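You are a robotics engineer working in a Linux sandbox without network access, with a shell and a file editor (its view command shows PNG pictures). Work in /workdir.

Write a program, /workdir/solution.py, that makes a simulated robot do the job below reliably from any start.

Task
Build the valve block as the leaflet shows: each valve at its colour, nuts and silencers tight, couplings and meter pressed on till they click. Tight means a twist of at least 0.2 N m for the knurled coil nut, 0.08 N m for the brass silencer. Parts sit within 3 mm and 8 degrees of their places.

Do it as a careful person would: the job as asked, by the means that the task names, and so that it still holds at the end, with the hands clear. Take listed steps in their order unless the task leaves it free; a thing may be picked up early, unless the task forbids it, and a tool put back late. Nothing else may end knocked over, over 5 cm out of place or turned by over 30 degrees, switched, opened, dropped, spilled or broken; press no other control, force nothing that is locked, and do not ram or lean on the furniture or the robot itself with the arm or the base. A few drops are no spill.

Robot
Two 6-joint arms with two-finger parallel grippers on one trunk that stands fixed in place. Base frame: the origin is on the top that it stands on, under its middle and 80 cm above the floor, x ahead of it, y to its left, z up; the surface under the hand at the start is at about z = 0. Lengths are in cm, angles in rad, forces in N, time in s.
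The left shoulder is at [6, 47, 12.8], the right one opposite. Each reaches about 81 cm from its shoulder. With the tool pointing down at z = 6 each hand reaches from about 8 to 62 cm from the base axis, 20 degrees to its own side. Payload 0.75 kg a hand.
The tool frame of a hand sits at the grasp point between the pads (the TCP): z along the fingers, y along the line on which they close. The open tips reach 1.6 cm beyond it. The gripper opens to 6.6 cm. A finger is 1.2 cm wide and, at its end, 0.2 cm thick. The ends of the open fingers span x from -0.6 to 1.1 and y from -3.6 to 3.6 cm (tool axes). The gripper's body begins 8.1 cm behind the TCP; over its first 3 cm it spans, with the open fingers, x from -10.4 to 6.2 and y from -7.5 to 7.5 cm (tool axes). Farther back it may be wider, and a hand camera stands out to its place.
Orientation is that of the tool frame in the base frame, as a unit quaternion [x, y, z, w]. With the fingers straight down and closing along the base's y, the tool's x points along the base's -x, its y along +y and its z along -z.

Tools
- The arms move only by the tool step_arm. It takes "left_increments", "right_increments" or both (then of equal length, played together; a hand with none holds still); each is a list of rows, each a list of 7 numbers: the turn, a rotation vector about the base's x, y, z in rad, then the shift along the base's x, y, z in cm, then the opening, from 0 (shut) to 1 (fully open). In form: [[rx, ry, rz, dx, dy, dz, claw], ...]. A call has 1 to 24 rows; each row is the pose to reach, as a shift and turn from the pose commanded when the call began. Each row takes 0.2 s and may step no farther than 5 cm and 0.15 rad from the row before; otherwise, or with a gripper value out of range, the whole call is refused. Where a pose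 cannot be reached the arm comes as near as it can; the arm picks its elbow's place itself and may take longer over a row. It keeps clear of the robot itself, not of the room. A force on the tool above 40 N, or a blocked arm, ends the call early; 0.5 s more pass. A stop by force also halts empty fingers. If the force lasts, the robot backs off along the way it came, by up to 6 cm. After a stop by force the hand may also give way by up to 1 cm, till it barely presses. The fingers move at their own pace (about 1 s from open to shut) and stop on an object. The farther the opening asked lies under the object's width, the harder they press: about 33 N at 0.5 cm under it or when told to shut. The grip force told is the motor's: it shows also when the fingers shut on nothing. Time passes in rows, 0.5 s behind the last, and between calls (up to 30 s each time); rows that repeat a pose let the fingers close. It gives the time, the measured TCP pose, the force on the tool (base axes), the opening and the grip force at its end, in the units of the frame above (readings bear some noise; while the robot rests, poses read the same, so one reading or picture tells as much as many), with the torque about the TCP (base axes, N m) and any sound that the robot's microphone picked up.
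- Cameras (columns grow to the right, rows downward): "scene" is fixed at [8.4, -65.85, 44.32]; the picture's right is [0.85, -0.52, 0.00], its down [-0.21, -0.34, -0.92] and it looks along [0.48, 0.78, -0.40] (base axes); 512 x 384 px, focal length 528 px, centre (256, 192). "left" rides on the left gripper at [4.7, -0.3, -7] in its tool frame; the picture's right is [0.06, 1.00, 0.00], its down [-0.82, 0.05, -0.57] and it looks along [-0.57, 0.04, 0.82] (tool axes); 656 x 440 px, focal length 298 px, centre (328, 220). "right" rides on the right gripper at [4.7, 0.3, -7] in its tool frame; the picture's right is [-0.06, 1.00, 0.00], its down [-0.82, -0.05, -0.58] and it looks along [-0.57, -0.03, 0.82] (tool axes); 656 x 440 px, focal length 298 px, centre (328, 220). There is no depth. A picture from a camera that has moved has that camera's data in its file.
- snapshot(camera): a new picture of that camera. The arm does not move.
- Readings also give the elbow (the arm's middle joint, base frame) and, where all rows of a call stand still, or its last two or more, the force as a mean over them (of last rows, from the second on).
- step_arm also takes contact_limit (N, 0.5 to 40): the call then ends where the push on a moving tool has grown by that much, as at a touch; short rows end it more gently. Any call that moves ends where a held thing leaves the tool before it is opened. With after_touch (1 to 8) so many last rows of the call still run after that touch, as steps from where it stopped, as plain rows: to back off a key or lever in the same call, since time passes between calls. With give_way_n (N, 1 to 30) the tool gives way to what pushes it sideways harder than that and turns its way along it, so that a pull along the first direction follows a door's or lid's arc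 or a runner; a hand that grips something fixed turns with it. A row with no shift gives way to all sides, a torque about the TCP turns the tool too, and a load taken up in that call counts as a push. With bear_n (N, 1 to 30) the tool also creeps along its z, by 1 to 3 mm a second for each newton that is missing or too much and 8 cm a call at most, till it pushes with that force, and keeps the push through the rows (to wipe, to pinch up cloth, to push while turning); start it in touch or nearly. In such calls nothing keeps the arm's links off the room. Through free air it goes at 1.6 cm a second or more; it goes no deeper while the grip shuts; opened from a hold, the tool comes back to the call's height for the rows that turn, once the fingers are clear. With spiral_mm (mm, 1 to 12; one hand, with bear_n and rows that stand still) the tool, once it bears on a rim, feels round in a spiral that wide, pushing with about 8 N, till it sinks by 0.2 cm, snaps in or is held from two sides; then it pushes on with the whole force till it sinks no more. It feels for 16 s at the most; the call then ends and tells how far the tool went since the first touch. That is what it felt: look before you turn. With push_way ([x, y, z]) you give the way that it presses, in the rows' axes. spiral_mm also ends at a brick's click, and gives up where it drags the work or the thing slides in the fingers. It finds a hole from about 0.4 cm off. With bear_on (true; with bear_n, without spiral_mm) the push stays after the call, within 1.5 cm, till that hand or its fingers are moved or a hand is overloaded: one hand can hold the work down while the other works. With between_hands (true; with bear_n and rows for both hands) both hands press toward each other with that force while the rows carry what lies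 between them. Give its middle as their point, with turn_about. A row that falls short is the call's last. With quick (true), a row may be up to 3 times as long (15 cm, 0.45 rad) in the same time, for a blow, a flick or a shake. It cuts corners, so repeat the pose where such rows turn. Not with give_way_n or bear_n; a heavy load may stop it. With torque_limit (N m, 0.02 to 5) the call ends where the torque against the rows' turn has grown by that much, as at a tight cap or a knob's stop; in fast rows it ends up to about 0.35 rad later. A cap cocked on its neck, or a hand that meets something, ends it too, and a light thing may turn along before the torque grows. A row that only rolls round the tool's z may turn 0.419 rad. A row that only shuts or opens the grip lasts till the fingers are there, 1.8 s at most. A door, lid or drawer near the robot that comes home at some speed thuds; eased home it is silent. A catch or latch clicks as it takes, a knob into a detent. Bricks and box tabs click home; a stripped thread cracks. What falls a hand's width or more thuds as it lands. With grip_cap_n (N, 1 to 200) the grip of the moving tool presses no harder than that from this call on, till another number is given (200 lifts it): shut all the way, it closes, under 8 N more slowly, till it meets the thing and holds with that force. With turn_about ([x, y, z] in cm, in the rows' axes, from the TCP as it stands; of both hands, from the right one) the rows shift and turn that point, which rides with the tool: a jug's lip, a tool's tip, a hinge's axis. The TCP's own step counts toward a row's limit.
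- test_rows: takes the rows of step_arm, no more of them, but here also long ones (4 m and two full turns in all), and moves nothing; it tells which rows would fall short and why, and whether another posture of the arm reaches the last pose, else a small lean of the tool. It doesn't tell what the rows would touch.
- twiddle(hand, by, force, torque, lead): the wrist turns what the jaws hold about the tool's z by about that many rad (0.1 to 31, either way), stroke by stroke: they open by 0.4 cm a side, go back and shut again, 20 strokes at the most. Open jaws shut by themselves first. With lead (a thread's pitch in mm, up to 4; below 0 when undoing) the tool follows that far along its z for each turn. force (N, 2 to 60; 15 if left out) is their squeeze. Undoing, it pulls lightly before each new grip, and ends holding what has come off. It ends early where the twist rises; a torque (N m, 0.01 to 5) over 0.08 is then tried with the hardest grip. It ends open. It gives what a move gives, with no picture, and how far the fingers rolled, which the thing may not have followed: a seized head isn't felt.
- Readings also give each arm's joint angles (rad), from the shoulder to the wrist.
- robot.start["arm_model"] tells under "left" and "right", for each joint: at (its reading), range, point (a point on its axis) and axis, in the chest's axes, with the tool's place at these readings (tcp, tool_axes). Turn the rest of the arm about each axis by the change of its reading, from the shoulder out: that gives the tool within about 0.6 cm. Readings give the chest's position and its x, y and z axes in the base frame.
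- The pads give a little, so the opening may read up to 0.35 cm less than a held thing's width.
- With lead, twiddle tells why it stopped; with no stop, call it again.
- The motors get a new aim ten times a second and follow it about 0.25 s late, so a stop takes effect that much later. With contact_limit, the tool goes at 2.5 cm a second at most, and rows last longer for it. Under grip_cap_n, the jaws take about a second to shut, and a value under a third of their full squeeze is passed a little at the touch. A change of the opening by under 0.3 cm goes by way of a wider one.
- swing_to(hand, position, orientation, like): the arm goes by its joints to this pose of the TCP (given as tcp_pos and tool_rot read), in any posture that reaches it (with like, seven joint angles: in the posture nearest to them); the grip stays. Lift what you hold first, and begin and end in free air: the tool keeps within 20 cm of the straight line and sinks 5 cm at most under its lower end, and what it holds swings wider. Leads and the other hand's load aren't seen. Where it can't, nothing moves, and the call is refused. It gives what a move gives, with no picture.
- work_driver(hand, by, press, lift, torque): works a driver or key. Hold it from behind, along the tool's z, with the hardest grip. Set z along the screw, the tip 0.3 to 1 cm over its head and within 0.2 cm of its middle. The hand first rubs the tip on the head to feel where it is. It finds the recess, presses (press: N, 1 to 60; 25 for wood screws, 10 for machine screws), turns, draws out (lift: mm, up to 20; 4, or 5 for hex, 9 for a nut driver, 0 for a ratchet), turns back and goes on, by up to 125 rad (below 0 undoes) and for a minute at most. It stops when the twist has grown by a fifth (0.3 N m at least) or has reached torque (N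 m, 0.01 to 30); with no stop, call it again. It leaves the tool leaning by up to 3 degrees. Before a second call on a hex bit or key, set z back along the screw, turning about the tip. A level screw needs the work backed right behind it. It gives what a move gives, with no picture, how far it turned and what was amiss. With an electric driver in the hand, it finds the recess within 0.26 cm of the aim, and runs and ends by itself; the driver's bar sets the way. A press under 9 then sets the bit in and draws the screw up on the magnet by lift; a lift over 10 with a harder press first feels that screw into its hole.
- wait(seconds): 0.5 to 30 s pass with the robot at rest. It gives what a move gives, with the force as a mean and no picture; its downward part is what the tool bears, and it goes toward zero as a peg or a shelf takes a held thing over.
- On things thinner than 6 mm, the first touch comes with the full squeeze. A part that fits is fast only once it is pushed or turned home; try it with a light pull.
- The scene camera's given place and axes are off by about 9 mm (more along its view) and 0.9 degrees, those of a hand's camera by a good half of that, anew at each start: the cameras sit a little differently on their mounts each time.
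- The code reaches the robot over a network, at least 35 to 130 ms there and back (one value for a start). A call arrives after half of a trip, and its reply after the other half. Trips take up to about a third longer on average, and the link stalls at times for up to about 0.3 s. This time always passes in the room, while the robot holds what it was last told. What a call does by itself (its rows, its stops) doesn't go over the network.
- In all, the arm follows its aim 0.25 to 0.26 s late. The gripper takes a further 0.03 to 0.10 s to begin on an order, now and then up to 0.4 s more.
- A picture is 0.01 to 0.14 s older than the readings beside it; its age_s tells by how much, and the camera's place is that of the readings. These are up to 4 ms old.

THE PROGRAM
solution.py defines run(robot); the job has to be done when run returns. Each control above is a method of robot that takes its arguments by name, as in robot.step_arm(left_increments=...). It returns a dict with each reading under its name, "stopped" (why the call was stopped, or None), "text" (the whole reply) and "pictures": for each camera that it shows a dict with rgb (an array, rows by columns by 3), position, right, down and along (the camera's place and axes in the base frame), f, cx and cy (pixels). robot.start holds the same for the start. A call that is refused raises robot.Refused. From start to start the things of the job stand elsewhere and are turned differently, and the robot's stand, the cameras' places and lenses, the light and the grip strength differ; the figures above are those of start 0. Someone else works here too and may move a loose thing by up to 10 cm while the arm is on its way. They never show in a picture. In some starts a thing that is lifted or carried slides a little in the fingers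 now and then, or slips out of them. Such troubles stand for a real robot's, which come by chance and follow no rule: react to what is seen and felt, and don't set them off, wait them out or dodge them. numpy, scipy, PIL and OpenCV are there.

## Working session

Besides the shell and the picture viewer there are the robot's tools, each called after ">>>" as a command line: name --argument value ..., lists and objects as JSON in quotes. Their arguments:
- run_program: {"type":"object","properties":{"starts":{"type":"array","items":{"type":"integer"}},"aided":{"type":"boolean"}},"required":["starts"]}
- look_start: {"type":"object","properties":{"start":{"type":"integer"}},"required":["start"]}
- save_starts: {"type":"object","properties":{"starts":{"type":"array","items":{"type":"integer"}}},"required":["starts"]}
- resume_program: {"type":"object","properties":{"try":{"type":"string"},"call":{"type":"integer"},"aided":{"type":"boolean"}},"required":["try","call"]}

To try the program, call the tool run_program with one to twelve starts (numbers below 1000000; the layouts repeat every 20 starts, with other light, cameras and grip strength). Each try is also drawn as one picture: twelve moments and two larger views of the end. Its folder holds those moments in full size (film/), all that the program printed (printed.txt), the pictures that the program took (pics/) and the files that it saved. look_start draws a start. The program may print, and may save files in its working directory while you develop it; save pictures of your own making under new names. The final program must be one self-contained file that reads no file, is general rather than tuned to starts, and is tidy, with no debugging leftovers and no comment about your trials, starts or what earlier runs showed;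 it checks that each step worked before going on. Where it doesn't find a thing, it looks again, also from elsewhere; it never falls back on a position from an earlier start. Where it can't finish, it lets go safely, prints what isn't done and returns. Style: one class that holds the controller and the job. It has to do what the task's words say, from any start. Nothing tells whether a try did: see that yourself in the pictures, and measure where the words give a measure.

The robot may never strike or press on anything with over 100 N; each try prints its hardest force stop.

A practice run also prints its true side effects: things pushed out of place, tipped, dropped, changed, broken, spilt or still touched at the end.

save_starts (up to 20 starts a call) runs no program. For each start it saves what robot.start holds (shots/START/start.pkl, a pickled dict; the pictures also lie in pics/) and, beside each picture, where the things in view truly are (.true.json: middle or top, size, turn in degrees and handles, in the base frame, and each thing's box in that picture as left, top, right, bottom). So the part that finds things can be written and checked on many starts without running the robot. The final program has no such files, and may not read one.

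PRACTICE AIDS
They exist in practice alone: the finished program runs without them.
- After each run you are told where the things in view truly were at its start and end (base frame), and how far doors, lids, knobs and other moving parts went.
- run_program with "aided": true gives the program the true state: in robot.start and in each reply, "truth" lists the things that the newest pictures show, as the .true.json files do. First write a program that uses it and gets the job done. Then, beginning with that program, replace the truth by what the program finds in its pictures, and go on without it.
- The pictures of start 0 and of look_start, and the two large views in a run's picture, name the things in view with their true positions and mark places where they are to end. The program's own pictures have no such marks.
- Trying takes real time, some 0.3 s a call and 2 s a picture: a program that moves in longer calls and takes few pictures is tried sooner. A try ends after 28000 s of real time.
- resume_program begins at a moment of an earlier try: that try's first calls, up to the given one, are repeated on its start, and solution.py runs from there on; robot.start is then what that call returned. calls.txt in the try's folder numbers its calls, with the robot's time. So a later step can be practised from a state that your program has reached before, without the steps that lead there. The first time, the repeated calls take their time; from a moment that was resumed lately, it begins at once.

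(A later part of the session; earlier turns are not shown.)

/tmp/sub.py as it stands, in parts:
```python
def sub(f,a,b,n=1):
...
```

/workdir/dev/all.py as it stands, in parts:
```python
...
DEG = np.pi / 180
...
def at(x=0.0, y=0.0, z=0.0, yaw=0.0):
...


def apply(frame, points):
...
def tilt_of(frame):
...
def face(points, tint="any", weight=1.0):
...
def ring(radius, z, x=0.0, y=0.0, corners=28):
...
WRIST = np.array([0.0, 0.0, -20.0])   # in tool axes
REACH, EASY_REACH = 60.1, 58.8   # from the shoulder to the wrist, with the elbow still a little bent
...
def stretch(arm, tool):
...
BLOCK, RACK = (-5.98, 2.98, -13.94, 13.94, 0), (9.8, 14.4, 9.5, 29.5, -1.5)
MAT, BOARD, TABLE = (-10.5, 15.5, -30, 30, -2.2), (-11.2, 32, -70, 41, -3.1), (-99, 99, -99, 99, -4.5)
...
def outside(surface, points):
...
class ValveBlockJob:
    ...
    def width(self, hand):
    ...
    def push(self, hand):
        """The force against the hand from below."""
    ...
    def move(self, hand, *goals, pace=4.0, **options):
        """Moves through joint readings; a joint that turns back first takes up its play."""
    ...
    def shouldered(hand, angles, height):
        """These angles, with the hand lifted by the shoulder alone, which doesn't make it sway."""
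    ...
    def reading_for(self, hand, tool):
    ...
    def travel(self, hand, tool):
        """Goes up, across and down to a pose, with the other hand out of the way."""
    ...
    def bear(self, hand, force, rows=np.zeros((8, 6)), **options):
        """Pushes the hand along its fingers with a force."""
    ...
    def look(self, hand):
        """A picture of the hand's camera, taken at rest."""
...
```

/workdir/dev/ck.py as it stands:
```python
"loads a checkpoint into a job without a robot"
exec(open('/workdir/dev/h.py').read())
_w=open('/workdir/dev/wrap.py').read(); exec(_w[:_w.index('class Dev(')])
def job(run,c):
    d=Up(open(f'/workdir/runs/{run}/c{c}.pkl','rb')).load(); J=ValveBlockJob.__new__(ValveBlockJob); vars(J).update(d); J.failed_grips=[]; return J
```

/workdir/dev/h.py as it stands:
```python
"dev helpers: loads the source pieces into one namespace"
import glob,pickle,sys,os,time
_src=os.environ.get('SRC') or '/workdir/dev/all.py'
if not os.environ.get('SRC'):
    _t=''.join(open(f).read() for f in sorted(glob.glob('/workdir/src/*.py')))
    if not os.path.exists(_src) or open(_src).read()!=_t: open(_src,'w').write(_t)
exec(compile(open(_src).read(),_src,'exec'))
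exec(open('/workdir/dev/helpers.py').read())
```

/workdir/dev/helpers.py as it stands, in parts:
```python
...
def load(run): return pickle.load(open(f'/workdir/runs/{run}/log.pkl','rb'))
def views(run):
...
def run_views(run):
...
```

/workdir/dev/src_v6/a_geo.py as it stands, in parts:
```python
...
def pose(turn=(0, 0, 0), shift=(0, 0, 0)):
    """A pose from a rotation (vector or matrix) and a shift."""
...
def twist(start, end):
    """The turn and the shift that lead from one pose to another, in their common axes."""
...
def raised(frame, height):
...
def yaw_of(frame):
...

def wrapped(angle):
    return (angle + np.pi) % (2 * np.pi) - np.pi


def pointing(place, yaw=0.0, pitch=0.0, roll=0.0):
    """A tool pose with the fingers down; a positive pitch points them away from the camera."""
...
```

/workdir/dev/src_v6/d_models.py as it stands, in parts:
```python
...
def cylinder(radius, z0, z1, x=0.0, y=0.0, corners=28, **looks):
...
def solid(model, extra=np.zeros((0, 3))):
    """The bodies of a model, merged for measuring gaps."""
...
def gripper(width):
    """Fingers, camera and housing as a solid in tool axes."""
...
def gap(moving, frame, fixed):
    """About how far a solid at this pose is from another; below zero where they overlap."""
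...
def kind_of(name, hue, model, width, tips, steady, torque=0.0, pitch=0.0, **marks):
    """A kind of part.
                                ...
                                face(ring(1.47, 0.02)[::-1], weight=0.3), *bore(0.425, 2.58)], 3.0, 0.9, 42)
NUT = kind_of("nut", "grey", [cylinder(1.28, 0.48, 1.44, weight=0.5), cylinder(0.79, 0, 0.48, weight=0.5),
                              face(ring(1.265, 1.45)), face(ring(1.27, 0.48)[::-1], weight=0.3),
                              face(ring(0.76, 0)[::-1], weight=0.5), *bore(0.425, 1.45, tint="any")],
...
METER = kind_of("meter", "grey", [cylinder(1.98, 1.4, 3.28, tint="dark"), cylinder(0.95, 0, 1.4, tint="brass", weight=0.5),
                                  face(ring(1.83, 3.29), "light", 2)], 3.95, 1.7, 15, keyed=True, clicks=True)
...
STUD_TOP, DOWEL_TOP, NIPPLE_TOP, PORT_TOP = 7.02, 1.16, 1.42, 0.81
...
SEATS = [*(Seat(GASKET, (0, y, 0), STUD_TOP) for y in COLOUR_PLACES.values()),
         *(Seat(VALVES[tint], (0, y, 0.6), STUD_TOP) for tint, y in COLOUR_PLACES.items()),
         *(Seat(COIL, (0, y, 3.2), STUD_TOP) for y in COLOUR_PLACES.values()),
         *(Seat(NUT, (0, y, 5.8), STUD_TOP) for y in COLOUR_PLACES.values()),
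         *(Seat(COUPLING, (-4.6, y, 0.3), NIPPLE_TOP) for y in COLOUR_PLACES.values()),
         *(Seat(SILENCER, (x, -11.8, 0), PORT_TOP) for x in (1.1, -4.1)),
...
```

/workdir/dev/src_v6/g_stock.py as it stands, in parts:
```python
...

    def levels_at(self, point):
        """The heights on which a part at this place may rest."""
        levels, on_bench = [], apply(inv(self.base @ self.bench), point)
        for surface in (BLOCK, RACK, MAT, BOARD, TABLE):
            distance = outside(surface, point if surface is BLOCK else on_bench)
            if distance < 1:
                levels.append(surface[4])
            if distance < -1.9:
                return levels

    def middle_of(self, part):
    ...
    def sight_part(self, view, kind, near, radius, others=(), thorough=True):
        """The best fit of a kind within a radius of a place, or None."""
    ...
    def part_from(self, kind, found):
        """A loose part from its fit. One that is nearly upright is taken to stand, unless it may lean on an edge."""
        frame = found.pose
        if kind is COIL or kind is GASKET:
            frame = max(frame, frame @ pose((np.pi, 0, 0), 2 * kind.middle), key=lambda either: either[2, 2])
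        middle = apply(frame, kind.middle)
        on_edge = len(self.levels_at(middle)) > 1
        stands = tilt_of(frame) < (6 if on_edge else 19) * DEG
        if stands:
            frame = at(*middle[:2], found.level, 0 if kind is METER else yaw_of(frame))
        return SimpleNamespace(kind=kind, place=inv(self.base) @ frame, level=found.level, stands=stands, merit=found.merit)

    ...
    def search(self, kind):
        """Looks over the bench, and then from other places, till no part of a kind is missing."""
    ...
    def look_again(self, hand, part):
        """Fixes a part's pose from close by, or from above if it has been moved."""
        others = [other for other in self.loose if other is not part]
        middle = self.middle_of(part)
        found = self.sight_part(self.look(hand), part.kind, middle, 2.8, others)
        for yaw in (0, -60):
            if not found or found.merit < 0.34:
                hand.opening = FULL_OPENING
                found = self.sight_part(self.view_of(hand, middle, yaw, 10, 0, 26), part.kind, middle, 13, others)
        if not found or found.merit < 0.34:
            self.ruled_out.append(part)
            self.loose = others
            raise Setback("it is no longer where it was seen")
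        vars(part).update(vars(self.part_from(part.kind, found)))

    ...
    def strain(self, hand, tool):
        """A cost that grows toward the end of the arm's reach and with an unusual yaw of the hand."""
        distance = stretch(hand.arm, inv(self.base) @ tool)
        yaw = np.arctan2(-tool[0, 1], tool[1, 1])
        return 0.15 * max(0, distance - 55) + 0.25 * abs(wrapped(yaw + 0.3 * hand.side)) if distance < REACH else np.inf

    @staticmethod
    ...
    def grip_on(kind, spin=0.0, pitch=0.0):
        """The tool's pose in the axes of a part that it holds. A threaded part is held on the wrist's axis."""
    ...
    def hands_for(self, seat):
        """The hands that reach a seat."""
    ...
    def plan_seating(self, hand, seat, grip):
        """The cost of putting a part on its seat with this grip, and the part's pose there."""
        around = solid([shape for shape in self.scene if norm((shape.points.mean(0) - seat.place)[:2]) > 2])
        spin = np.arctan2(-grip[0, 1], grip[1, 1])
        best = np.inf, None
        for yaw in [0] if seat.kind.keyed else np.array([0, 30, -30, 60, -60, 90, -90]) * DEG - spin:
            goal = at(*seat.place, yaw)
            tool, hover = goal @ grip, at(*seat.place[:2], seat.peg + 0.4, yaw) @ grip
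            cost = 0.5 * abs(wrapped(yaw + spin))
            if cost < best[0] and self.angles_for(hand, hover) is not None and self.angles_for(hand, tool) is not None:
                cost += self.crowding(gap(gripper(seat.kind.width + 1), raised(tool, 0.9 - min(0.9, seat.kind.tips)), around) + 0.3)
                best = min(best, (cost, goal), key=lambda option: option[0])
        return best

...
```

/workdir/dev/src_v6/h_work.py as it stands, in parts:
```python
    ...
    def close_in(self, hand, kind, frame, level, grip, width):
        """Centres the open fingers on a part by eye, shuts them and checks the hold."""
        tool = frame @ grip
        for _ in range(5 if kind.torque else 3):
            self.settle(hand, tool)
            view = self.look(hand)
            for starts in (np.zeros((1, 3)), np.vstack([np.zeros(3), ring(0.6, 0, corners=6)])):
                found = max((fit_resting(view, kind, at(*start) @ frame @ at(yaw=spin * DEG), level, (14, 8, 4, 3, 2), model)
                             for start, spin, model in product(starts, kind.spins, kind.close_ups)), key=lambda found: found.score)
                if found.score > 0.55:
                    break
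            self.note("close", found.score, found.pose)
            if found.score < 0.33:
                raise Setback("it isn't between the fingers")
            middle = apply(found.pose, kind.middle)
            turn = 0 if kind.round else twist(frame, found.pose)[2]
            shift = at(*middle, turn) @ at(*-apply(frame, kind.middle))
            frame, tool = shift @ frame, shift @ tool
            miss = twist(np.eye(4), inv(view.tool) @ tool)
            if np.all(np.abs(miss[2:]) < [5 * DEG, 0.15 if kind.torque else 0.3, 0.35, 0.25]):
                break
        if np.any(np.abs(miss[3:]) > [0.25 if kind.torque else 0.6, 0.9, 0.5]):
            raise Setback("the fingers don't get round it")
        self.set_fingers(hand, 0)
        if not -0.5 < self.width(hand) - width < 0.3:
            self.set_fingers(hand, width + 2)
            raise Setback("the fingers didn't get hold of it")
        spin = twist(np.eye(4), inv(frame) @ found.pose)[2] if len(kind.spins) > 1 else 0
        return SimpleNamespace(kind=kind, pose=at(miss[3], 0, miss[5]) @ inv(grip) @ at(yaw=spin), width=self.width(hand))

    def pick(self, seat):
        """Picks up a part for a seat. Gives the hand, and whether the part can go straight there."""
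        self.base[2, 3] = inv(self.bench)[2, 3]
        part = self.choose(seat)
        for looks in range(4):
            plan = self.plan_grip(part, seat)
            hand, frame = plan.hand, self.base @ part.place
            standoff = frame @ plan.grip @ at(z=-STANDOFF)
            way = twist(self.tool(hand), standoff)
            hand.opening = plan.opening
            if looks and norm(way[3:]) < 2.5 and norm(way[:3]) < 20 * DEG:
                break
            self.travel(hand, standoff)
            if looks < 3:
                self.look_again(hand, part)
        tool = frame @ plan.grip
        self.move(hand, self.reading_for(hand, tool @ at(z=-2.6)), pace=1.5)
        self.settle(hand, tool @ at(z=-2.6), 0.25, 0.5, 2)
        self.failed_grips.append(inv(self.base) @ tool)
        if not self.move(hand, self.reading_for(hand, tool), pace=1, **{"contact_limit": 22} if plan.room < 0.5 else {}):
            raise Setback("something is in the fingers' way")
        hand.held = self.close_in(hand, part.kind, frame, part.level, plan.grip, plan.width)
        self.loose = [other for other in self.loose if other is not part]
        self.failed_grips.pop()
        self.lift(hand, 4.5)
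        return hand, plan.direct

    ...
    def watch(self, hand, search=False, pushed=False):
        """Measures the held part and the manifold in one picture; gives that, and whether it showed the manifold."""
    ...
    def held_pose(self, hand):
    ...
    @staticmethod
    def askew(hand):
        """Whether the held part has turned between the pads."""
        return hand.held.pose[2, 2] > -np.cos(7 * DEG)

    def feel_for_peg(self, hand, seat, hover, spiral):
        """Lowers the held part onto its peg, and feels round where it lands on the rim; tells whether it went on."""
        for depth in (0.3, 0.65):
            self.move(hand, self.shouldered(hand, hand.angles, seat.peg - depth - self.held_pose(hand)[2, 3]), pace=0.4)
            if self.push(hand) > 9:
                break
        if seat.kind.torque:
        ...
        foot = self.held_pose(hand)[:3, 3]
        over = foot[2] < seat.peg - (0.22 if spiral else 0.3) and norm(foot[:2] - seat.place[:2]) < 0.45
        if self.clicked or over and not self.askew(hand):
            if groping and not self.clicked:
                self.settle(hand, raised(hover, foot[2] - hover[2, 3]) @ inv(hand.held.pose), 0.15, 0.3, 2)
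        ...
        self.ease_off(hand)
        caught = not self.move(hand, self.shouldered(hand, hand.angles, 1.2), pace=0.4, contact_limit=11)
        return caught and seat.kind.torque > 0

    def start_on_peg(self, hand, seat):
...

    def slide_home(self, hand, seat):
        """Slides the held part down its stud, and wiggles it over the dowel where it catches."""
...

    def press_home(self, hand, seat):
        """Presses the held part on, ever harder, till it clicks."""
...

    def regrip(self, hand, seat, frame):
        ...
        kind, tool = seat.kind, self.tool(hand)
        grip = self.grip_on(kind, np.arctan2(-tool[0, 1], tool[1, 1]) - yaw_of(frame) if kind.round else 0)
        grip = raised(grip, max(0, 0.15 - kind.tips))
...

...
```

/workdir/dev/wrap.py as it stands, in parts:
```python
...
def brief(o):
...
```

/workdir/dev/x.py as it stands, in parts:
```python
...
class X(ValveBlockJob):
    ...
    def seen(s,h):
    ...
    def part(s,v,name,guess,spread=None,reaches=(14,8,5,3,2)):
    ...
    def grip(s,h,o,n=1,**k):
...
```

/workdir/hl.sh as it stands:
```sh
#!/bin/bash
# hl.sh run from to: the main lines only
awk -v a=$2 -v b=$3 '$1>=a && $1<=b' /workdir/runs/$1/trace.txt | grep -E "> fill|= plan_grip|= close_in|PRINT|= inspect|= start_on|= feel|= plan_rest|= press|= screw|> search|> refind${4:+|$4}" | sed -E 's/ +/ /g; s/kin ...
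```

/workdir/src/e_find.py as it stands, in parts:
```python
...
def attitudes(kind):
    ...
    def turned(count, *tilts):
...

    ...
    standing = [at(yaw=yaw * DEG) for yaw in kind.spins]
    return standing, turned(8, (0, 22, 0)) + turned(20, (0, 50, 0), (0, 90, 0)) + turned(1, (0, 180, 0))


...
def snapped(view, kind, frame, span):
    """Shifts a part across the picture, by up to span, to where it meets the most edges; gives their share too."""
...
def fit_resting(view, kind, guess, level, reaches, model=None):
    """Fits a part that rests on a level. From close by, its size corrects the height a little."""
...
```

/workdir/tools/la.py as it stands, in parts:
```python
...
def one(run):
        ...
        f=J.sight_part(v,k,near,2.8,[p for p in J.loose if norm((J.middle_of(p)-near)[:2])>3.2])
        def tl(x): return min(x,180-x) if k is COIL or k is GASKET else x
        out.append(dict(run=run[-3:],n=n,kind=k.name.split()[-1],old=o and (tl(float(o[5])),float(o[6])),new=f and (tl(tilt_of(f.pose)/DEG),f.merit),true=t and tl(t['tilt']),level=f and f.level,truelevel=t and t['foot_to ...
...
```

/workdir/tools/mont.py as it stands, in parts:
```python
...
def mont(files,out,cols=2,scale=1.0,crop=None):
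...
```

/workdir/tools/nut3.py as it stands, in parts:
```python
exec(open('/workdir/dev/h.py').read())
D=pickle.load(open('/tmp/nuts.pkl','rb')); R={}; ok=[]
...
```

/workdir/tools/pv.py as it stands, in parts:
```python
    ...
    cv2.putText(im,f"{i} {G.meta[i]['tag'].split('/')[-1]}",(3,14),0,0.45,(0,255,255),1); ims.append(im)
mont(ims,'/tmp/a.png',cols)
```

```bash
cd /workdir; cat > /tmp/t2.py <<'E'
exec(open('/workdir/dev/h.py').read())
ims=[]
for run,n in (('501',328),('501',332),('518',251),('513',1277),('513',325),('507',272),('507',280),('510',792),('501',828)):
    v=run_views('020_start'+run)(n); im=cv2.resize(v.rgb,None,fx=.75,fy=.75,interpolation=cv2.INTER_AREA); cv2.putText(im,f'{run}:{n}',(3,14),0,.5,(0,255,255),1); ims.append(im)
mont(ims,'/tmp/a.png',3)
E
python /tmp/t2.py; ./hl.sh 020_start513 1270 1300; ./hl.sh 020_start501 320 345
```

```text
1270 1858.8 = feel_for_peg True 
1270 1858.8 = start_on_peg True 
1272 1863.6 = press_home True 
1275 1867.3 = inspect <-4.60 -0.01 0.17 y0 t0.1> 
1275 1867.3 PRINT coupling fitted
1275 1867.3 > fill silencer@(1.1, -11.8, 0)
1275 1867.3 = plan_grip {cost=0.44 right grip=<0.08 -0.02 2.75 y-15 t0.0> direct=True w1.60 room=4.30} 
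1277 1871.8 = plan_grip {cost=8.90 right grip=<-0.66 0.53 1.14 y-39 t50.0> direct=False w1.60 room=3.05} 
1279 1875.9 = plan_grip {cost=1.05 right grip=<0.08 -0.02 2.75 y-15 t0.0> direct=True w1.60 room=4.26} 
1281 1880.4 = plan_grip {cost=0.57 right grip=<0.08 -0.02 2.75 y-15 t0.0> direct=True w1.60 room=4.13} 
1285 1885.6 = close_in {silencer pose=<0.13 0.00 2.62 y-11 t0.0> w1.73} 
1299 1902.8 = feel_for_peg True
1299 1902.8 = start_on_peg True
 326 444.6 = inspect <0.00 -5.99 3.13 y0 t0.1> 
 326 444.6 PRINT coil fitted
 326 444.6 > fill coil@(0, 0.0, 3.2)
 326 444.6 = plan_grip {cost=4.65 right grip=<-0.36 -0.21 2.41 y30 t40.0> direct=False w3.00 room=2.87} 
 330 452.1 = plan_grip {cost=4.70 right grip=<-0.36 -0.21 2.41 y30 t40.0> direct=False w3.00 room=2.85} 
 334 459.9 = plan_grip {cost=4.71 right grip=<-0.36 -0.21 2.41 y30 t40.0> direct=False w3.00 room=2.75} 
 336 464.1 = plan_grip {cost=4.78 right grip=<0.11 0.40 2.41 y-105 t40.0> direct=False w3.00 room=2.80} 
 342 471.3 = close_in {coil pose=<1.28 0.00 2.07 y-105 t40.0> w2.87} 
 343 473.1 = plan_rest <-8.33 -17.56 -2.20 y120 t0.0> 
```

View /tmp/a.png

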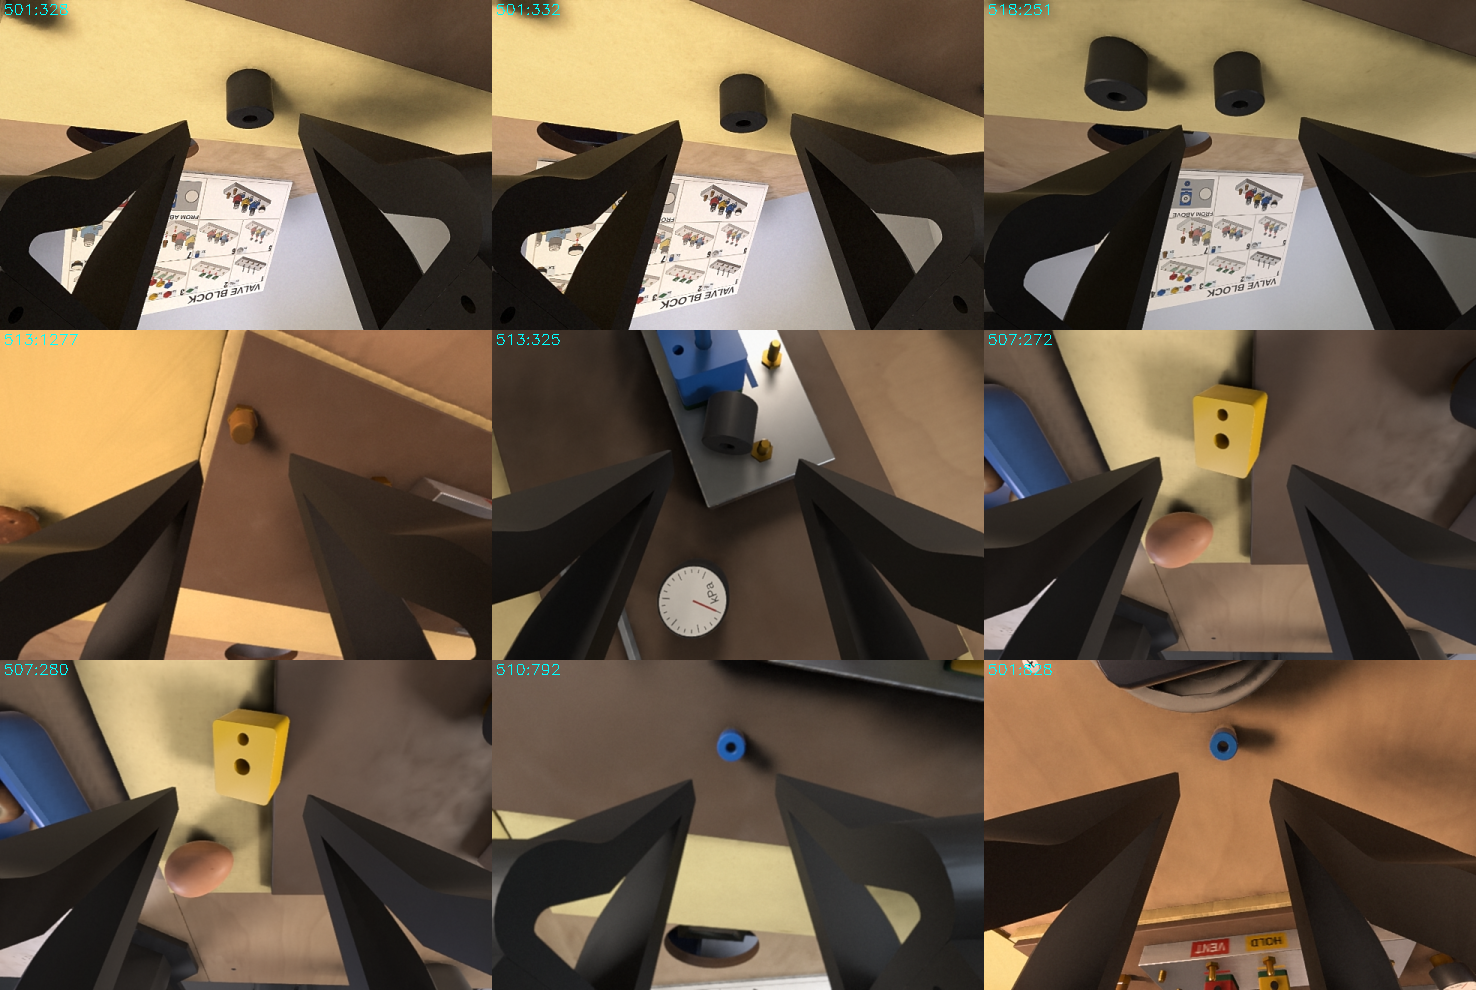

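```bash
cd /workdir; cat > /tmp/e2.py <<'E'
exec(open('/tmp/sub.py').read())
sub('g_stock.py','''    def levels_at(self, point):
        """The heights on which a part at this place may rest."""
        levels, on_bench = [], apply(inv(self.base @ self.bench), point)
        for surface in (BLOCK, RACK, MAT, BOARD, TABLE):
            distance = outside(surface, point if surface is BLOCK else on_bench)
            if distance < 1:
''','''    def levels_at(self, point, overhang=1.0):
        """The heights on which a part at this place may rest."""
        levels, on_bench = [], apply(inv(self.base @ self.bench), point)
        for surface in (BLOCK, RACK, MAT, BOARD, TABLE):
            distance = outside(surface, point if surface is BLOCK else on_bench)
            if distance < overhang:
''')
sub('g_stock.py','''        on_edge = len(self.levels_at(middle)) > 1
        stands = tilt_of(frame) < (6 if on_edge else 19) * DEG
''','''        on_edge = len(self.levels_at(middle, max(1.0, 1.4 * kind.width - 1.9))) > 1
        stands = tilt_of(frame) < (7 if on_edge else 19) * DEG
''')
sub('g_stock.py','''        middle = self.middle_of(part)
        found = self.sight_part(self.look(hand), part.kind, middle, 2.8, others)
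        for yaw in (0, -60):
            if not found or found.merit < 0.34:
''','''        middle, view = self.middle_of(part), self.look(hand)
        fits = [self.sight_part(view, part.kind, middle, 2.8, others),
                recognise(view, part.kind, self.base @ part.place, part.level)]
        found = max(filter(None, fits), key=lambda found: found.merit, default=None)
        for yaw in (0, -60):
            if not found or found.merit < 0.34:
''')
s=open('/workdir/src/e_find.py').read()
s+='''

def recognise(view, kind, frame, level):
    """The fit of a part that still lies as it is known to, or None. Here edges do without the hue, which glare can spoil."""
    found = fit_resting(view, kind, snapped(view, kind, frame, 0.8)[1], level, (8, 4, 3, 2))
    found.merit = max(found.merit, 0.85 * found.score / (1 + 4 * found.inverted))
    return found if found.merit > 0.52 else None
'''
open('/workdir/src/e_find.py','w').write(s)
s=open('/workdir/tools/la.py').read()
s=s.replace('''        def tl(x)''','''        q=re.search(r'place=<(\\S+) (\\S+) (\\S+) y(\\S+) t(\\S+)> level=(\\S+) stands=(\\S+)',lines[i-1])
        if q and q[7]=='True':
            P=v.base@at(float(q[1]),float(q[2]),float(q[3]),float(q[4])*DEG); g=recognise(v,k,P,float(q[6]))
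            if g and (not f or g.merit>f.merit+.08 or t is None and v.truth and len(v.truth)<16): print('  known wins',run[-3:],n,k.name,brief(g.pose),round(g.merit,2),f and (brief(f.pose),round(f.merit,2)),t and t['tilt'])
            f=max(filter(None,(f,g)),key=lambda f:f.merit,default=None)
        def tl(x)''')
open('/workdir/tools/la.py','w').write(s)
E
python /tmp/e2.py; time python tools/la.py 020 | grep -v " old "
```

```text
  known wins 507 923 nut <-8.53 3.43 -2.19 y2 t2.7> 0.76 ('<-8.54 3.44 -2.16 y3 t2.7>', np.float64(0.55)) 0
  known wins 510 165 gasket <-19.14 9.37 -4.52 y-0 t6.6> 0.79 ('<-19.22 9.37 -4.48 y0 t0.6>', np.float64(0.7)) 0
  known wins 513 367 coil <19.75 -8.39 -3.12 y12 t2.5> 0.69 ('<19.73 -8.40 -3.10 y14 t2.6>', np.float64(0.57)) 0
  known wins 517 70 gasket <-8.75 10.76 -2.22 y0 t3.3> 0.85 ('<-8.82 10.76 -2.17 y0 t1.2>', np.float64(0.77)) 0
  known wins 517 207 blue valve <-18.94 9.32 -4.55 y1 t2.9> 0.89 ('<-18.95 9.32 -4.43 y1 t3.7>', np.float64(0.71)) 0
  known wins 517 267 red valve <-9.07 10.61 -2.24 y-0 t2.9> 0.9 ('<-9.08 10.60 -2.14 y-0 t3.6>', np.float64(0.79)) 0
  known wins 517 322 yellow valve <-8.44 13.91 -2.24 y-0 t2.9> 0.9 ('<-8.45 13.91 -2.14 y-0 t3.5>', np.float64(0.76)) 0
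  known wins 517 328 yellow valve <-8.45 13.91 -2.24 y-0 t2.9> 0.87 ('<-8.46 13.92 -2.14 y-0 t3.6>', np.float64(0.73)) 0
  known wins 517 431 coil <20.70 8.78 -3.13 y-4 t0.7> 0.74 ('<20.70 8.78 -3.13 y-5 t0.8>', np.float64(0.59)) 0
  known wins 501 243 yellow valve <-8.98 0.56 -2.19 y0 t1.9> 0.79 ('<-8.99 0.56 -2.14 y-0 t2.4>', np.float64(0.7)) 0
  known wins 501 328 coil <20.38 -2.24 -3.11 y-10 t0.3> 0.71 ('<22.57 -1.11 -2.56 y-3 t22.2>', np.float64(0.22)) 0
  known wins 501 332 coil <20.26 -2.32 -3.11 y-6 t2.2> 0.66 ('<20.77 -3.66 -1.54 y111 t91.1>', np.float64(0.22)) 0
  known wins 501 336 coil <20.32 -2.31 -3.11 y-2 t1.8> 0.7 ('<20.08 -2.46 -2.98 y-43 t4.2>', np.float64(0.34)) 0
  known wins 501 404 nut <-8.05 -2.64 -2.20 y18 t2.1> 0.76 ('<-8.04 -2.64 -2.16 y7 t3.2>', np.float64(0.51)) 0
  known wins 509 312 coil <21.85 -4.20 -3.11 y-6 t2.0> 0.74 ('<21.81 -4.21 -3.06 y-46 t2.6>', np.float64(0.58)) 0
  known wins 512 322 coil <22.13 -1.55 -3.10 y11 t1.8> 0.79 ('<22.13 -1.55 -3.10 y-1 t1.8>', np.float64(0.7)) 0
  known wins 512 381 coil <-8.17 4.86 -2.20 y-18 t1.8> 0.56 ('<-8.17 4.86 -2.18 y1 t2.0>', np.float64(0.41)) 0
  known wins 518 247 coil <21.01 -5.91 -3.14 y33 t0.6> 0.77 ('<20.97 -5.93 -3.12 y-8 t0.7>', np.float64(0.32)) 0
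  known wins 518 251 coil <20.98 -5.93 -3.11 y18 t1.5> 0.69 ('<20.79 -4.76 -1.60 y-76 t87.0>', np.float64(0.27)) 0
  known wins 518 328 coil <21.71 -12.64 -3.11 y3 t2.1> 0.76 ('<21.65 -12.69 -3.06 y9 t1.4>', np.float64(0.55)) 0
coil new 58 tilt q50/90/max [1.4 2.2 3.2] >6: 0 >9: 0 merit q5/50 [0.54 0.77]
coupling new 41 tilt q50/90/max [ 1.5  2.3 15.4] >6: 2 >9: 2 merit q5/50 [0.82 0.86]
gasket new 57 tilt q50/90/max [1.4 3.2 6.6] >6: 2 >9: 0 merit q5/50 [0.81 0.9 ]
meter new 10 tilt q50/90/max [0.7 1.  1.1] >6: 0 >9: 0 merit q5/50 [0.69 0.81]
nut new 48 tilt q50/90/max [2.5 3.9 6.4] >6: 1 >9: 0 merit q5/50 [0.66 0.82]
silencer new 30 tilt q50/90/max [  1.4 103.9 176.1] >6: 5 >9: 5 merit q5/50 [0.51 0.62]
valve new 61 tilt q50/90/max [1.9 2.9 4.6] >6: 0 >9: 0 merit q5/50 [0.87 0.94]
501 471 nut (2.70, 0.54) (177.30, 0.55) 180 0 0.00
501 473 nut (3.10, 0.59) (176.59, 0.58) 180 0 0.00
501 492 nut (89.90, 0.57) (89.88, 0.58) 90 -2.20 -2.70
501 822 coupling None None None None None
501 828 coupling (16.00, 0.77) (14.72, 0.76) 0 -4.50 -4.50
504 289 valve (22.70, 0.76) (17.32, 0.80) 19 -3.10 -3.10
504 346 coil None None None None None
507 205 valve None None None None None
507 256 valve (18.90, 0.96) (18.95, 0.96) 19 -3.10 -3.10
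507 264 valve (18.70, 0.92) (18.80, 0.92) 19 -3.10 -3.10
507 272 valve None None 19 None -3.10
507 277 valve (18.80, 0.89) (18.85, 0.90) 19 -3.10 -3.10
507 280 valve (91.00, 0.39) (89.22, 0.39) 19 -3.10 -3.10
507 306 valve (88.60, 0.83) (88.83, 0.84) 90 -4.50 -4.50
507 309 valve (89.30, 0.84) (88.96, 0.88) 90 -4.50 -4.50
509 831 silencer (113.00, 0.58) (112.85, 0.58) None -2.20 None
509 833 silencer None (106.17, 0.59) 95 -2.20 -2.80
509 837 silencer (110.90, 0.59) (111.04, 0.58) None -2.20 None
509 855 silencer (93.30, 0.82) (93.41, 0.82) 96 -2.20 -2.80
509 933 silencer None None None None None
509 937 silencer (99.10, 0.55) (99.07, 0.55) None -2.20 None
509 953 silencer (103.10, 0.57) (103.09, 0.57) None -2.20 None
510 532 nut (91.50, 0.53) (91.54, 0.52) 90 -3.10 -3.40
510 624 nut (86.10, 0.52) (86.14, 0.51) 90 -3.10 -3.40
510 643 nut (89.10, 0.45) (89.09, 0.45) 90 -2.20 -2.50
510 792 coupling (15.20, 0.83) (15.37, 0.83) 0 -2.20 -2.20
512 499 nut (44.80, 0.90) (44.76, 0.91) 48 -3.10 -3.90
512 584 nut (86.30, 0.60) (86.28, 0.60) 90 0 -0.40
512 611 nut (87.90, 0.59) (88.12, 0.60) 90 -2.20 -2.30
513 262 coil (17.30, 0.83) (17.13, 0.82) 18 -3.10 -3.30
513 321 coil None None 90 None -0.40
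513 325 coil (88.90, 0.43) None 90 None -0.40
513 559 nut (90.70, 0.63) (90.70, 0.63) 90 -3.10 -3.40
513 1277 silencer (4.00, 0.56) (176.08, 0.56) None -2.20 None
514 172 valve None None None None None
514 240 valve (15.50, 0.92) (15.48, 0.93) 16 -3.10 -3.10
515 253 coil None None None None None
515 307 coil (23.30, 0.88) (23.10, 0.88) 23 -3.10 -3.30
515 521 nut (45.70, 0.59) (45.68, 0.59) 45 -3.10 -3.70
516 744 coupling None None None None None
517 303 valve (17.30, 0.94) (17.12, 0.95) 19 -3.10 -3.10
real	0m43.256s
user	1m20.874s
sys	0m0.508s
```

```bash
cd /workdir; awk '$1>=305 && $1<=322' runs/020_start507/trace.txt | grep -v -E "sight_part|stock|> plan|> choose" | sed -E 's/ +/ /g' | cut -c1-420 | head -24; grep -h -o -E "\['.*out of reach.*" runs/0{18,19,20}_*/trace.txt | sed -E 's/[0-9.]+/N/g' | cut -c1-200 | sort | uniq -c | sort -rn | head
```

```text
 305 459.1 step r 16 <-18.40 4.31 3.06 y0 t1.7> F [-0.3, 0.2, 3.0] Mz -0.04 w 5.19 q6 1.40/1.39 
 305 459.1 > look_again right {kind=yellow valve place=<15.94 -0.17 0.08 y-1 t0.1> level=-4.50 stands=True merit=1}
 306 459.1 = plan_grip {cost=5.94 hand=left grip=<-0.84 0.00 2.07 y0 t110.0> direct=False width=3.20 opening=5.20 room=1.18} 
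 306 459.1 > park right
 307 463.7 step r 16 <-12.43 -32.55 20.75 y1 t1.7> F [3.0, 3.2, 3.5] Mz -0.04 w 5.19 q6 0.54/0.54 
 308 467.3 step l 15 <-16.17 5.68 3.17 y-1 t17.1> F [0.7, -1.9, 4.1] Mz -0.02 w 5.24 q6 1.11/1.10 
 308 467.3 > look_again left {kind=yellow valve place=<14.75 0.21 2.13 y-3 t88.7> level=-4.50 stands=False merit=0.83}
 309 467.3 = plan_grip {cost=5.88 hand=right grip=<-0.96 0.00 1.86 y180 t50.0> direct=False width=3.20 opening=5.20 room=10.71} 
 309 467.3 > park left
 310 471.8 step l 15 <-13.35 43.06 21.39 y-0 t1.5> F [4.0, -3.7, 4.6] Mz 0.02 w 5.24 q6 0.49/0.51 
 311 475.8 step r 18 <-22.37 4.72 8.58 y-3 t40.6> F [-0.6, 0.0, 3.1] Mz -0.17 w 5.19 q6 1.95/1.95 
 311 475.8 ! pick Setback('the arm was stopped on its way')
 311 475.8 ! bring Setback('the arm was stopped on its way')
 311 475.8 PRINT yellow valve: the arm was stopped on its way
 311 475.8 > let_go yellow valve@(0, 0.0, 0.6) False
 311 475.8 > release right
 312 477.2 step r 3 <-22.37 4.71 8.54 y-3 t40.6> F [1.0, -2.6, 1.3] Mz 0.07 w 6.59 q6 1.95/1.95 
 313 479.4 step r 8 <-22.33 4.57 12.97 y-2 t40.8> F [-0.6, 2.6, -4.3] Mz 0.16 w 6.59 q6 1.85/1.85 
 313 479.4 > bring yellow valve@(0, 0.0, 0.6)
 313 479.4 > pick yellow valve@(0, 0.0, 0.6)
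 313 479.4 = choose {kind=yellow valve place=<17.41 -0.01 2.14 y174 t89.2> level=-4.50 stands=False merit=0.84} 
 313 479.4 = plan_grip {cost=5.83 hand=left grip=<-0.96 0.00 1.86 y180 t50.0> direct=False width=3.20 opening=5.20 room=10.71} 
 313 479.4 > park right
 314 482.9 step r 14 <-12.62 -32.81 21.30 y1 t1.3> F [3.0, 3.5, 2.9] Mz -0.02 w 6.59 q6 0.56/0.55 
```

```bash
cd /workdir; ls runs/020_start507 | head -40 | tr '\n' ' '; sed -n 309,314p runs/020_start507/calls.txt | cut -c1-400; grep -c "stopped on its way" runs/0{17,18,19,20}_*/trace.txt | grep -v ":0"; cat > /tmp/t3.py <<'E'
exec(open('/workdir/dev/ck.py').read())
import re
# wrist places in the base frame at all looks
W=[]
for d in sorted(glob.glob('/workdir/runs/020_*')+glob.glob('/workdir/runs/019_*')):
    for m in pickle.load(open(d+'/views.pkl','rb'))['views']:
        if m['n']<40: continue
        t=inv(m['base'])@m['tool']; w=apply(t,WRIST); W.append((np.hypot(*w[:2]),*w,*t[:3,3],d[-3:],m['n']))
W.sort()
for w in W[:14]: print(np.array(w[:7]),w[7:])
E
python /tmp/t3.py
```

```text
c0.pkl c1.pkl c10.pkl c11.pkl c2.pkl c3.pkl c4.pkl c5.pkl c6.pkl c7.pkl c8.pkl c9.pkl calls.txt film film.png pics printed.txt solution.py trace.txt views.pkl 309 467.4 s snapshot
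310 471.8 s step_arm
311 475.8 s step_arm
312 477.2 s step_arm
313 479.4 s step_arm
314 482.9 s step_arm
runs/020_start507/trace.txt:24
[ 3.53  2.   -2.91 24.1  16.56  0.77 10.89] ('515', 534)
[ 7.92  5.78 -5.41 35.95 15.27 -5.64 18.35] ('414', 42)
[ 8.18  6.45 -5.04 35.7  16.02 -5.12 18.14] ('412', 42)
[ 8.2   6.01 -5.57 34.75 15.64 -5.25 17.23] ('514', 42)
[ 8.29  6.66 -4.94 35.91 16.2  -4.9  18.33] ('512', 41)
[ 8.33  8.33 -0.18 22.65  8.19 -0.07  2.65] ('501', 835)
[ 8.36  8.36  0.07 29.03  8.3   0.01  9.03] ('501', 828)
[ 9.87  9.87 -0.16 38.15 13.22  0.53 18.44] ('501', 824)
[10.91 10.87 -0.93 28.77 17.99 -1.2  10.08] ('510', 58)
[11.06 11.06 -0.02 35.83 20.63 -0.11 18.26] ('509', 42)
[11.09 11.09 -0.16 36.02 20.62 -0.41 18.44] ('409', 42)
[11.76 11.75 -0.36 36.04 21.29 -0.32 18.46] ('513', 41)
[12.47 12.46 -0.31 29.76 18.75  1.69 10.87] ('518', 582)
[13.69 13.68 -0.67 31.07 13.68 -0.07 11.08] ('512', 256)
```

```bash
cd /workdir; { cat src/a_geo.py src/c_arm.py; cat <<'E'

def run(robot):
    st=robot.start; seen={}
    for name in ('right',):
        T=pose(Rotation.from_quat(st[name+'_tool_rot']).as_matrix(),st[name+'_tcp_pos'])
        for pitch,yaw in ((40,0),(0,0),(40,60),(40,-60)):
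            for z in (20,28,36):
                line=''
                for y in (-10,0,8):
                    for x in (-7,-4,-1,2,5):
                        G=pointing((0,0,0),yaw*DEG,pitch*DEG); G=at(*np.array([x,y,z])-apply(G,WRIST))@G
                        try: t=robot.test_rows(**{name+'_increments':[[*map(float,twist(T,G)),1.0]]})['text']
                        except robot.Refused as e: t='REF '+str(e)
                        import re
                        key=re.sub(r'[-0-9.]+','N',t)
                        if key not in seen: seen[key]=chr(97+len(seen)); print(seen[key],t[:330].replace('\n',' | '))
                        line+=seen[key]
                    line+=' '
                print(pitch,yaw,z,line)
E
} > solution.py
```

```text
(no output)
```

>>> run_program --starts '[507]' --aided true

```text
start 507: the program ran to its end; ended at 16 s after 180 calls; force stops 0; side effects: none; picture: runs/021_start507/film.png
truly, at the start (base frame, cm): valve gasket middle [47.0, 21.0, 3.3], turned -90.0 degrees; blue valve middle [26.2, 12.5, 3.6], turned 173.0 degrees; solenoid coil middle [42.2, -3.9, 3.6], turned -27.0 degrees; valve gasket middle [47.0, 14.5, 3.3], turned -90.0 degrees; yellow valve middle [38.5, 26.3, 3.2], turned -99.0 degrees; solenoid coil middle [56.1, 12.8, 2.7], turned 37.0 degrees; valve gasket middle [47.0, 8.0, 3.3], turned -90.0 degrees; red valve middle [30.6, 22.2, 3.6], turned 2.0 degrees; solenoid coil middle [40.0, -25.1, 3.6], turned -33.0 degrees; knurled coil nut middle [49.2, -21.2, 3.0], turned -131.0 degrees; outlet coupling middle [41.7, -18.6, 3.6], turned 31.0 degrees; knurled coil nut middle [54.2, -26.1, 2.1], turned -132.0 degrees; outlet coupling middle [44.4, -24.4, 3.6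], turned -155.0 degrees; knurled coil nut middle [48.2, -33.9, 3.0], turned -59.0 degrees; outlet coupling middle [37.4, -33.3, 3.6], turned -84.0 degrees; brass silencer middle [30.0, -23.6, 3.8], turned 147.0 degrees
truly, at the end (base frame, cm): valve gasket middle [47.0, 21.0, 3.3], turned -90.0 degrees; blue valve middle [26.2, 12.5, 3.6], turned 173.0 degrees; solenoid coil middle [42.2, -3.9, 3.6], turned -27.0 degrees; valve gasket middle [47.0, 14.5, 3.3], turned -90.0 degrees; yellow valve middle [38.5, 26.3, 3.2], turned -99.0 degrees; solenoid coil middle [56.1, 12.8, 2.7], turned 37.0 degrees; valve gasket middle [47.0, 8.0, 3.3], turned -90.0 degrees; red valve middle [30.6, 22.2, 3.6], turned 2.0 degrees; solenoid coil middle [40.0, -25.1, 3.6], turned -33.0 degrees; knurled coil nut middle [49.2, -21.2, 3.0], turned -131.0 degrees; outlet coupling middle [41.7, -18.6, 3.6], turned 31.0 degrees; knurled coil nut middle [54.2, -26.1, 2.1], turned -132.0 degrees; outlet coupling middle [44.4, -24.4, 3.6], turned -155.0 degrees; knurled coil nut middle [48.2, -33.9, 3.0], turned -59.0 degrees; outlet coupling middle [37.4, -33.3, 3.6], turned -84.0 degrees; brass silencer middle [30.0, -23.6, 3.8], turned 147.0 degrees
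a every row is in reach
b right hand would fall short: row 1 (row 1: the arm would meet the robot's body; short by 6.1 cm and 0.105 rad; no clear posture reaches the last pose from here)
c right hand would fall short: row 1 (row 1: the arm would meet the robot's body; short by 4.3 cm and 0.07 rad; no clear posture reaches the last pose from here; it does with the tool turned by [-0.279, 0.367, -0.244] rad about the base axes)
d right hand would fall short: row 1 (row 1: the arm would meet the robot's body; short by 0.6 cm and 0.017 rad; another posture of the arm reaches the last pose)
40 0 20 aaaaa bccaa bccda 
40 0 28 aaaaa ccaaa ccdaa 
40 0 36 aaaaa ccaaa ccaaa 
0 0 20 acccc cbbbc cbbbc 
0 0 28 aaaaa cbbbc bbbda 
0 0 36 aaaaa bbcca bbdaa 
40 60 20 bbbcc cccaa ccdda 
40 60 28 cbcaa ccaaa ccdaa 
40 60 36 bccaa ccaaa cdaaa 
40 -60 20 aaaaa cccaa bbbcc 
40 -60 28 aaaaa cccaa bbcca 
e right hand would fall short: row 1 (row 1: joint 5 at its end (1 is at the shoulder); short by 6.3 cm and 0.192 rad; no clear posture reaches the last pose from here)
f right hand would fall short: row 1 (row 1: joint 5 at its end (1 is at the shoulder); short by 5.2 cm and 0.175 rad; no clear posture reaches the last pose from here; it does with the tool turned by [0.454, 0.262, 0.0] rad about the base axes)
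40 -60 36 aaaaa ccaaa effff
```

```bash
cd /workdir; cat > /tmp/e3.py <<'E'
exec(open('/tmp/sub.py').read())
sub('e_find.py','''+ turned(1, (0, 180, 0))
''','''+ turned(1, (0, 180, 0)) * (kind.width > 2)
''')
# near the trunk
sub('g_stock.py','''        """A cost that grows toward the end of the arm's reach and with an unusual yaw of the hand."""
        distance = stretch(hand.arm, inv(self.base) @ tool)
        yaw = np.arctan2(-tool[0, 1], tool[1, 1])
        return 0.15 * max(0, distance - 55) + 0.25 * abs(wrapped(yaw + 0.3 * hand.side)) if distance < REACH else np.inf
''','''        """A cost that grows toward the end of the arm's reach, toward the trunk and with an unusual yaw of the hand."""
        distance, wrist = stretch(hand.arm, inv(self.base) @ tool), apply(inv(self.base) @ tool, WRIST)
        if distance >= REACH:
            return np.inf
        cramp = max(0, min(6 - wrist[0], 20 - hand.side * wrist[1]))
        return 0.15 * max(0, distance - 55) + 0.7 * cramp + 0.25 * abs(wrapped(heading_of(tool) + 0.3 * hand.side))
''')
sub('a_geo.py','''def wrapped(angle):''','''def heading_of(tool):
    """The yaw of a tool that points down, taken from the line on which its fingers close."""
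    return np.arctan2(-tool[0, 1], tool[1, 1])


def wrapped(angle):''')
sub('g_stock.py','spin = np.arctan2(-grip[0, 1], grip[1, 1])','spin = heading_of(grip)')
sub('h_work.py','np.arctan2(-tool[0, 1], tool[1, 1]) - yaw_of(frame)','heading_of(tool) - yaw_of(frame)')
sub('h_work.py','''            self.travel(hand, standoff)
            if looks < 3:
''','''            self.failed_grips.append(inv(self.base) @ frame @ plan.grip)
            self.travel(hand, standoff)
            self.failed_grips.pop()
            if looks < 3:
''')
# held height after closing
sub('h_work.py','''        return SimpleNamespace(kind=kind, pose=at(miss[3], 0, miss[5]) @ inv(grip) @ at(yaw=spin), width=self.width(hand))
''','''        depth = (inv(self.tool(hand)) @ tool)[2, 3]
        return SimpleNamespace(kind=kind, pose=at(miss[3], 0, depth) @ inv(grip) @ at(yaw=spin), width=self.width(hand))
''')
sub('d_models.py','''NUT = kind_of("nut", "grey", [cylinder(1.28, 0.48, 1.44, weight=0.5), cylinder(0.79, 0, 0.48, weight=0.5),
                              face(ring(1.265, 1.45)), face(ring(1.27, 0.48)[::-1], weight=0.3),''','''NUT = kind_of("nut", "grey", [cylinder(1.265, 0.48, 1.44, weight=0.5), cylinder(0.78, 0, 0.48, weight=0.5),
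                              face(ring(1.25, 1.45)), face(ring(1.255, 0.48)[::-1], weight=0.3),''')
# feel_for_peg
sub('h_work.py','''    def askew(hand):
        """Whether the held part has turned between the pads."""
        return hand.held.pose[2, 2] > -np.cos(7 * DEG)
''','''    def askew(hand, degrees=7):
        """Whether the held part has turned between the pads."""
        return hand.held.pose[2, 2] > -np.cos(degrees * DEG)
''')
sub('h_work.py','''        over = foot[2] < seat.peg - (0.22 if spiral else 0.3) and norm(foot[:2] - seat.place[:2]) < 0.45
        if self.clicked or over and not self.askew(hand):
''','''        over = foot[2] < seat.peg - (0.21 if spiral or seat.kind.torque else 0.3) and norm(foot[:2] - seat.place[:2]) < 0.45
        if self.clicked or over and not self.askew(hand, 20 if seat.kind.torque else 7):
''')
sub('h_work.py','''        caught = not self.move(hand, self.shouldered(hand, hand.angles, 1.2), pace=0.4, contact_limit=11)
        return caught and seat.kind.torque > 0
''','''        self.move(hand, self.shouldered(hand, hand.angles, 1.2), pace=0.4)
        return False
''')
a=open('/workdir/src/h_work.py').read(); i=a.index('    def slide_home'); j=a.index('    def press_home')
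sub('h_work.py',a[i:j],'''    def slide_down(self, hand, seat, stop, wiggle):
        """Slides the held part down its stud to a height; first it is wiggled by so many degrees under a light push."""
        if wiggle:
            turns = wiggle * DEG * np.sin(np.arange(12) * np.pi / 5) * (np.arange(12) < 10)
            self.bear(hand, 5, np.outer(turns - seat.kind.keyed * yaw_of(self.held_pose(hand)), np.eye(6)[2]))
            self.watch(hand, pushed=True)
        frame = self.held_pose(hand)
        if frame[2, 3] > stop + 0.25:
            tool = at(*seat.place[:2], 0, 0 if seat.kind.keyed else yaw_of(frame)) @ inv(hand.held.pose)
            heights = np.linspace(frame[2, 3], stop, 2 + int((frame[2, 3] - stop) / 1.8))[1:]
            self.move(hand, *(self.reading_for(hand, raised(tool, height)) for height in heights), pace=0.7,
                      contact_limit=12 if wiggle else 20)
            self.watch(hand, pushed=True)

    def slide_home(self, hand, seat):
        """Slides the held part down its stud and over the dowel. A gasket drops the last bit, unless it has caught there."""
        low = seat.place[2] + 0.1
        if self.held_pose(hand)[2, 3] < DOWEL_TOP + 0.7:
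            self.slide_down(hand, seat, low, 3)
            stops, wiggles = [low], [7]
        else:
            stops, wiggles = [DOWEL_TOP + 0.4, max(low, DOWEL_TOP - 0.55)] if low < DOWEL_TOP else [low], [0, 0, 3, 7]
        for stop in stops:
            for wiggle in wiggles:
                if self.held_pose(hand)[2, 3] > stop + (0.3 if wiggle else 0.25):
                    self.slide_down(hand, seat, stop, wiggle)
            if self.held_pose(hand)[2, 3] > stop + 0.6:
                break
        return True

''')
E
python /tmp/e3.py; python tools/hz.py nut | head -1; cat > /tmp/t4.py <<'E'
exec(open('/workdir/dev/ck.py').read())
for run in ('020_start501','020_start504','020_start512','020_start514'):
    J=job(run,17); seat=SEATS[17]; around=solid([s for s in J.scene if norm((s.points.mean(0)-seat.place)[:2])>2])
    print(run,[h.name for h in J.hands_for(seat)]); h=J.hands_for(seat)[0]
    for sp in range(-120,121,15):
        g=J.grip_on(METER,sp*DEG); t=at(*seat.place)@g
        print(f'{sp}:{gap(gripper(4.95),t,around):.2f}/{J.plan_seating(h,seat,g)[0]:.2f}',end=' ')
    print()
E
python /tmp/t4.py
```

```text
nut 128 now: mean -0.00 sd 0.12 max 0.37 free: mean 0.04 sd 0.14 max 1.07 corr 0.44
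020_start501 ['left']
-120:0.77/1.05 -105:1.24/0.92 -90:1.82/0.79 -75:2.02/0.65 -60:1.80/0.52 -45:1.19/0.39 -30:0.75/0.26 -15:0.47/0.20 0:-0.20/2.54 15:-0.28/3.21 30:-0.42/inf 45:0.15/1.20 60:0.86/0.52 75:1.27/0.65 90:1.59/0.79 105:1.52/0.92 120:1.51/inf 
020_start504 ['left', 'right']
-120:0.77/1.05 -105:1.24/0.92 -90:1.82/0.79 -75:2.02/0.65 -60:1.80/0.52 -45:1.19/0.39 -30:0.75/0.26 -15:0.47/0.20 0:-0.20/2.54 15:-0.28/3.21 30:-0.42/inf 45:0.15/1.20 60:0.86/0.52 75:1.27/0.65 90:1.59/0.79 105:1.52/0.92 120:1.51/inf 
020_start512 ['left', 'right']
-120:0.77/1.05 -105:1.24/0.92 -90:1.82/0.79 -75:2.02/0.65 -60:1.80/0.52 -45:1.19/0.39 -30:0.75/0.26 -15:0.47/0.20 0:-0.20/2.54 15:-0.28/3.21 30:-0.42/inf 45:0.15/1.20 60:0.86/0.52 75:1.27/0.65 90:1.59/0.79 105:1.52/0.92 120:1.51/inf 
020_start514 ['left', 'right']
-120:0.77/1.05 -105:1.24/0.92 -90:1.82/0.79 -75:2.02/0.65 -60:1.80/0.52 -45:1.19/0.39 -30:0.75/0.26 -15:0.47/0.20 0:-0.20/2.54 15:-0.28/3.21 30:-0.42/inf 45:0.15/1.20 60:0.86/0.52 75:1.27/0.65 90:1.59/0.79 105:1.52/0.92 120:1.51/inf 
```

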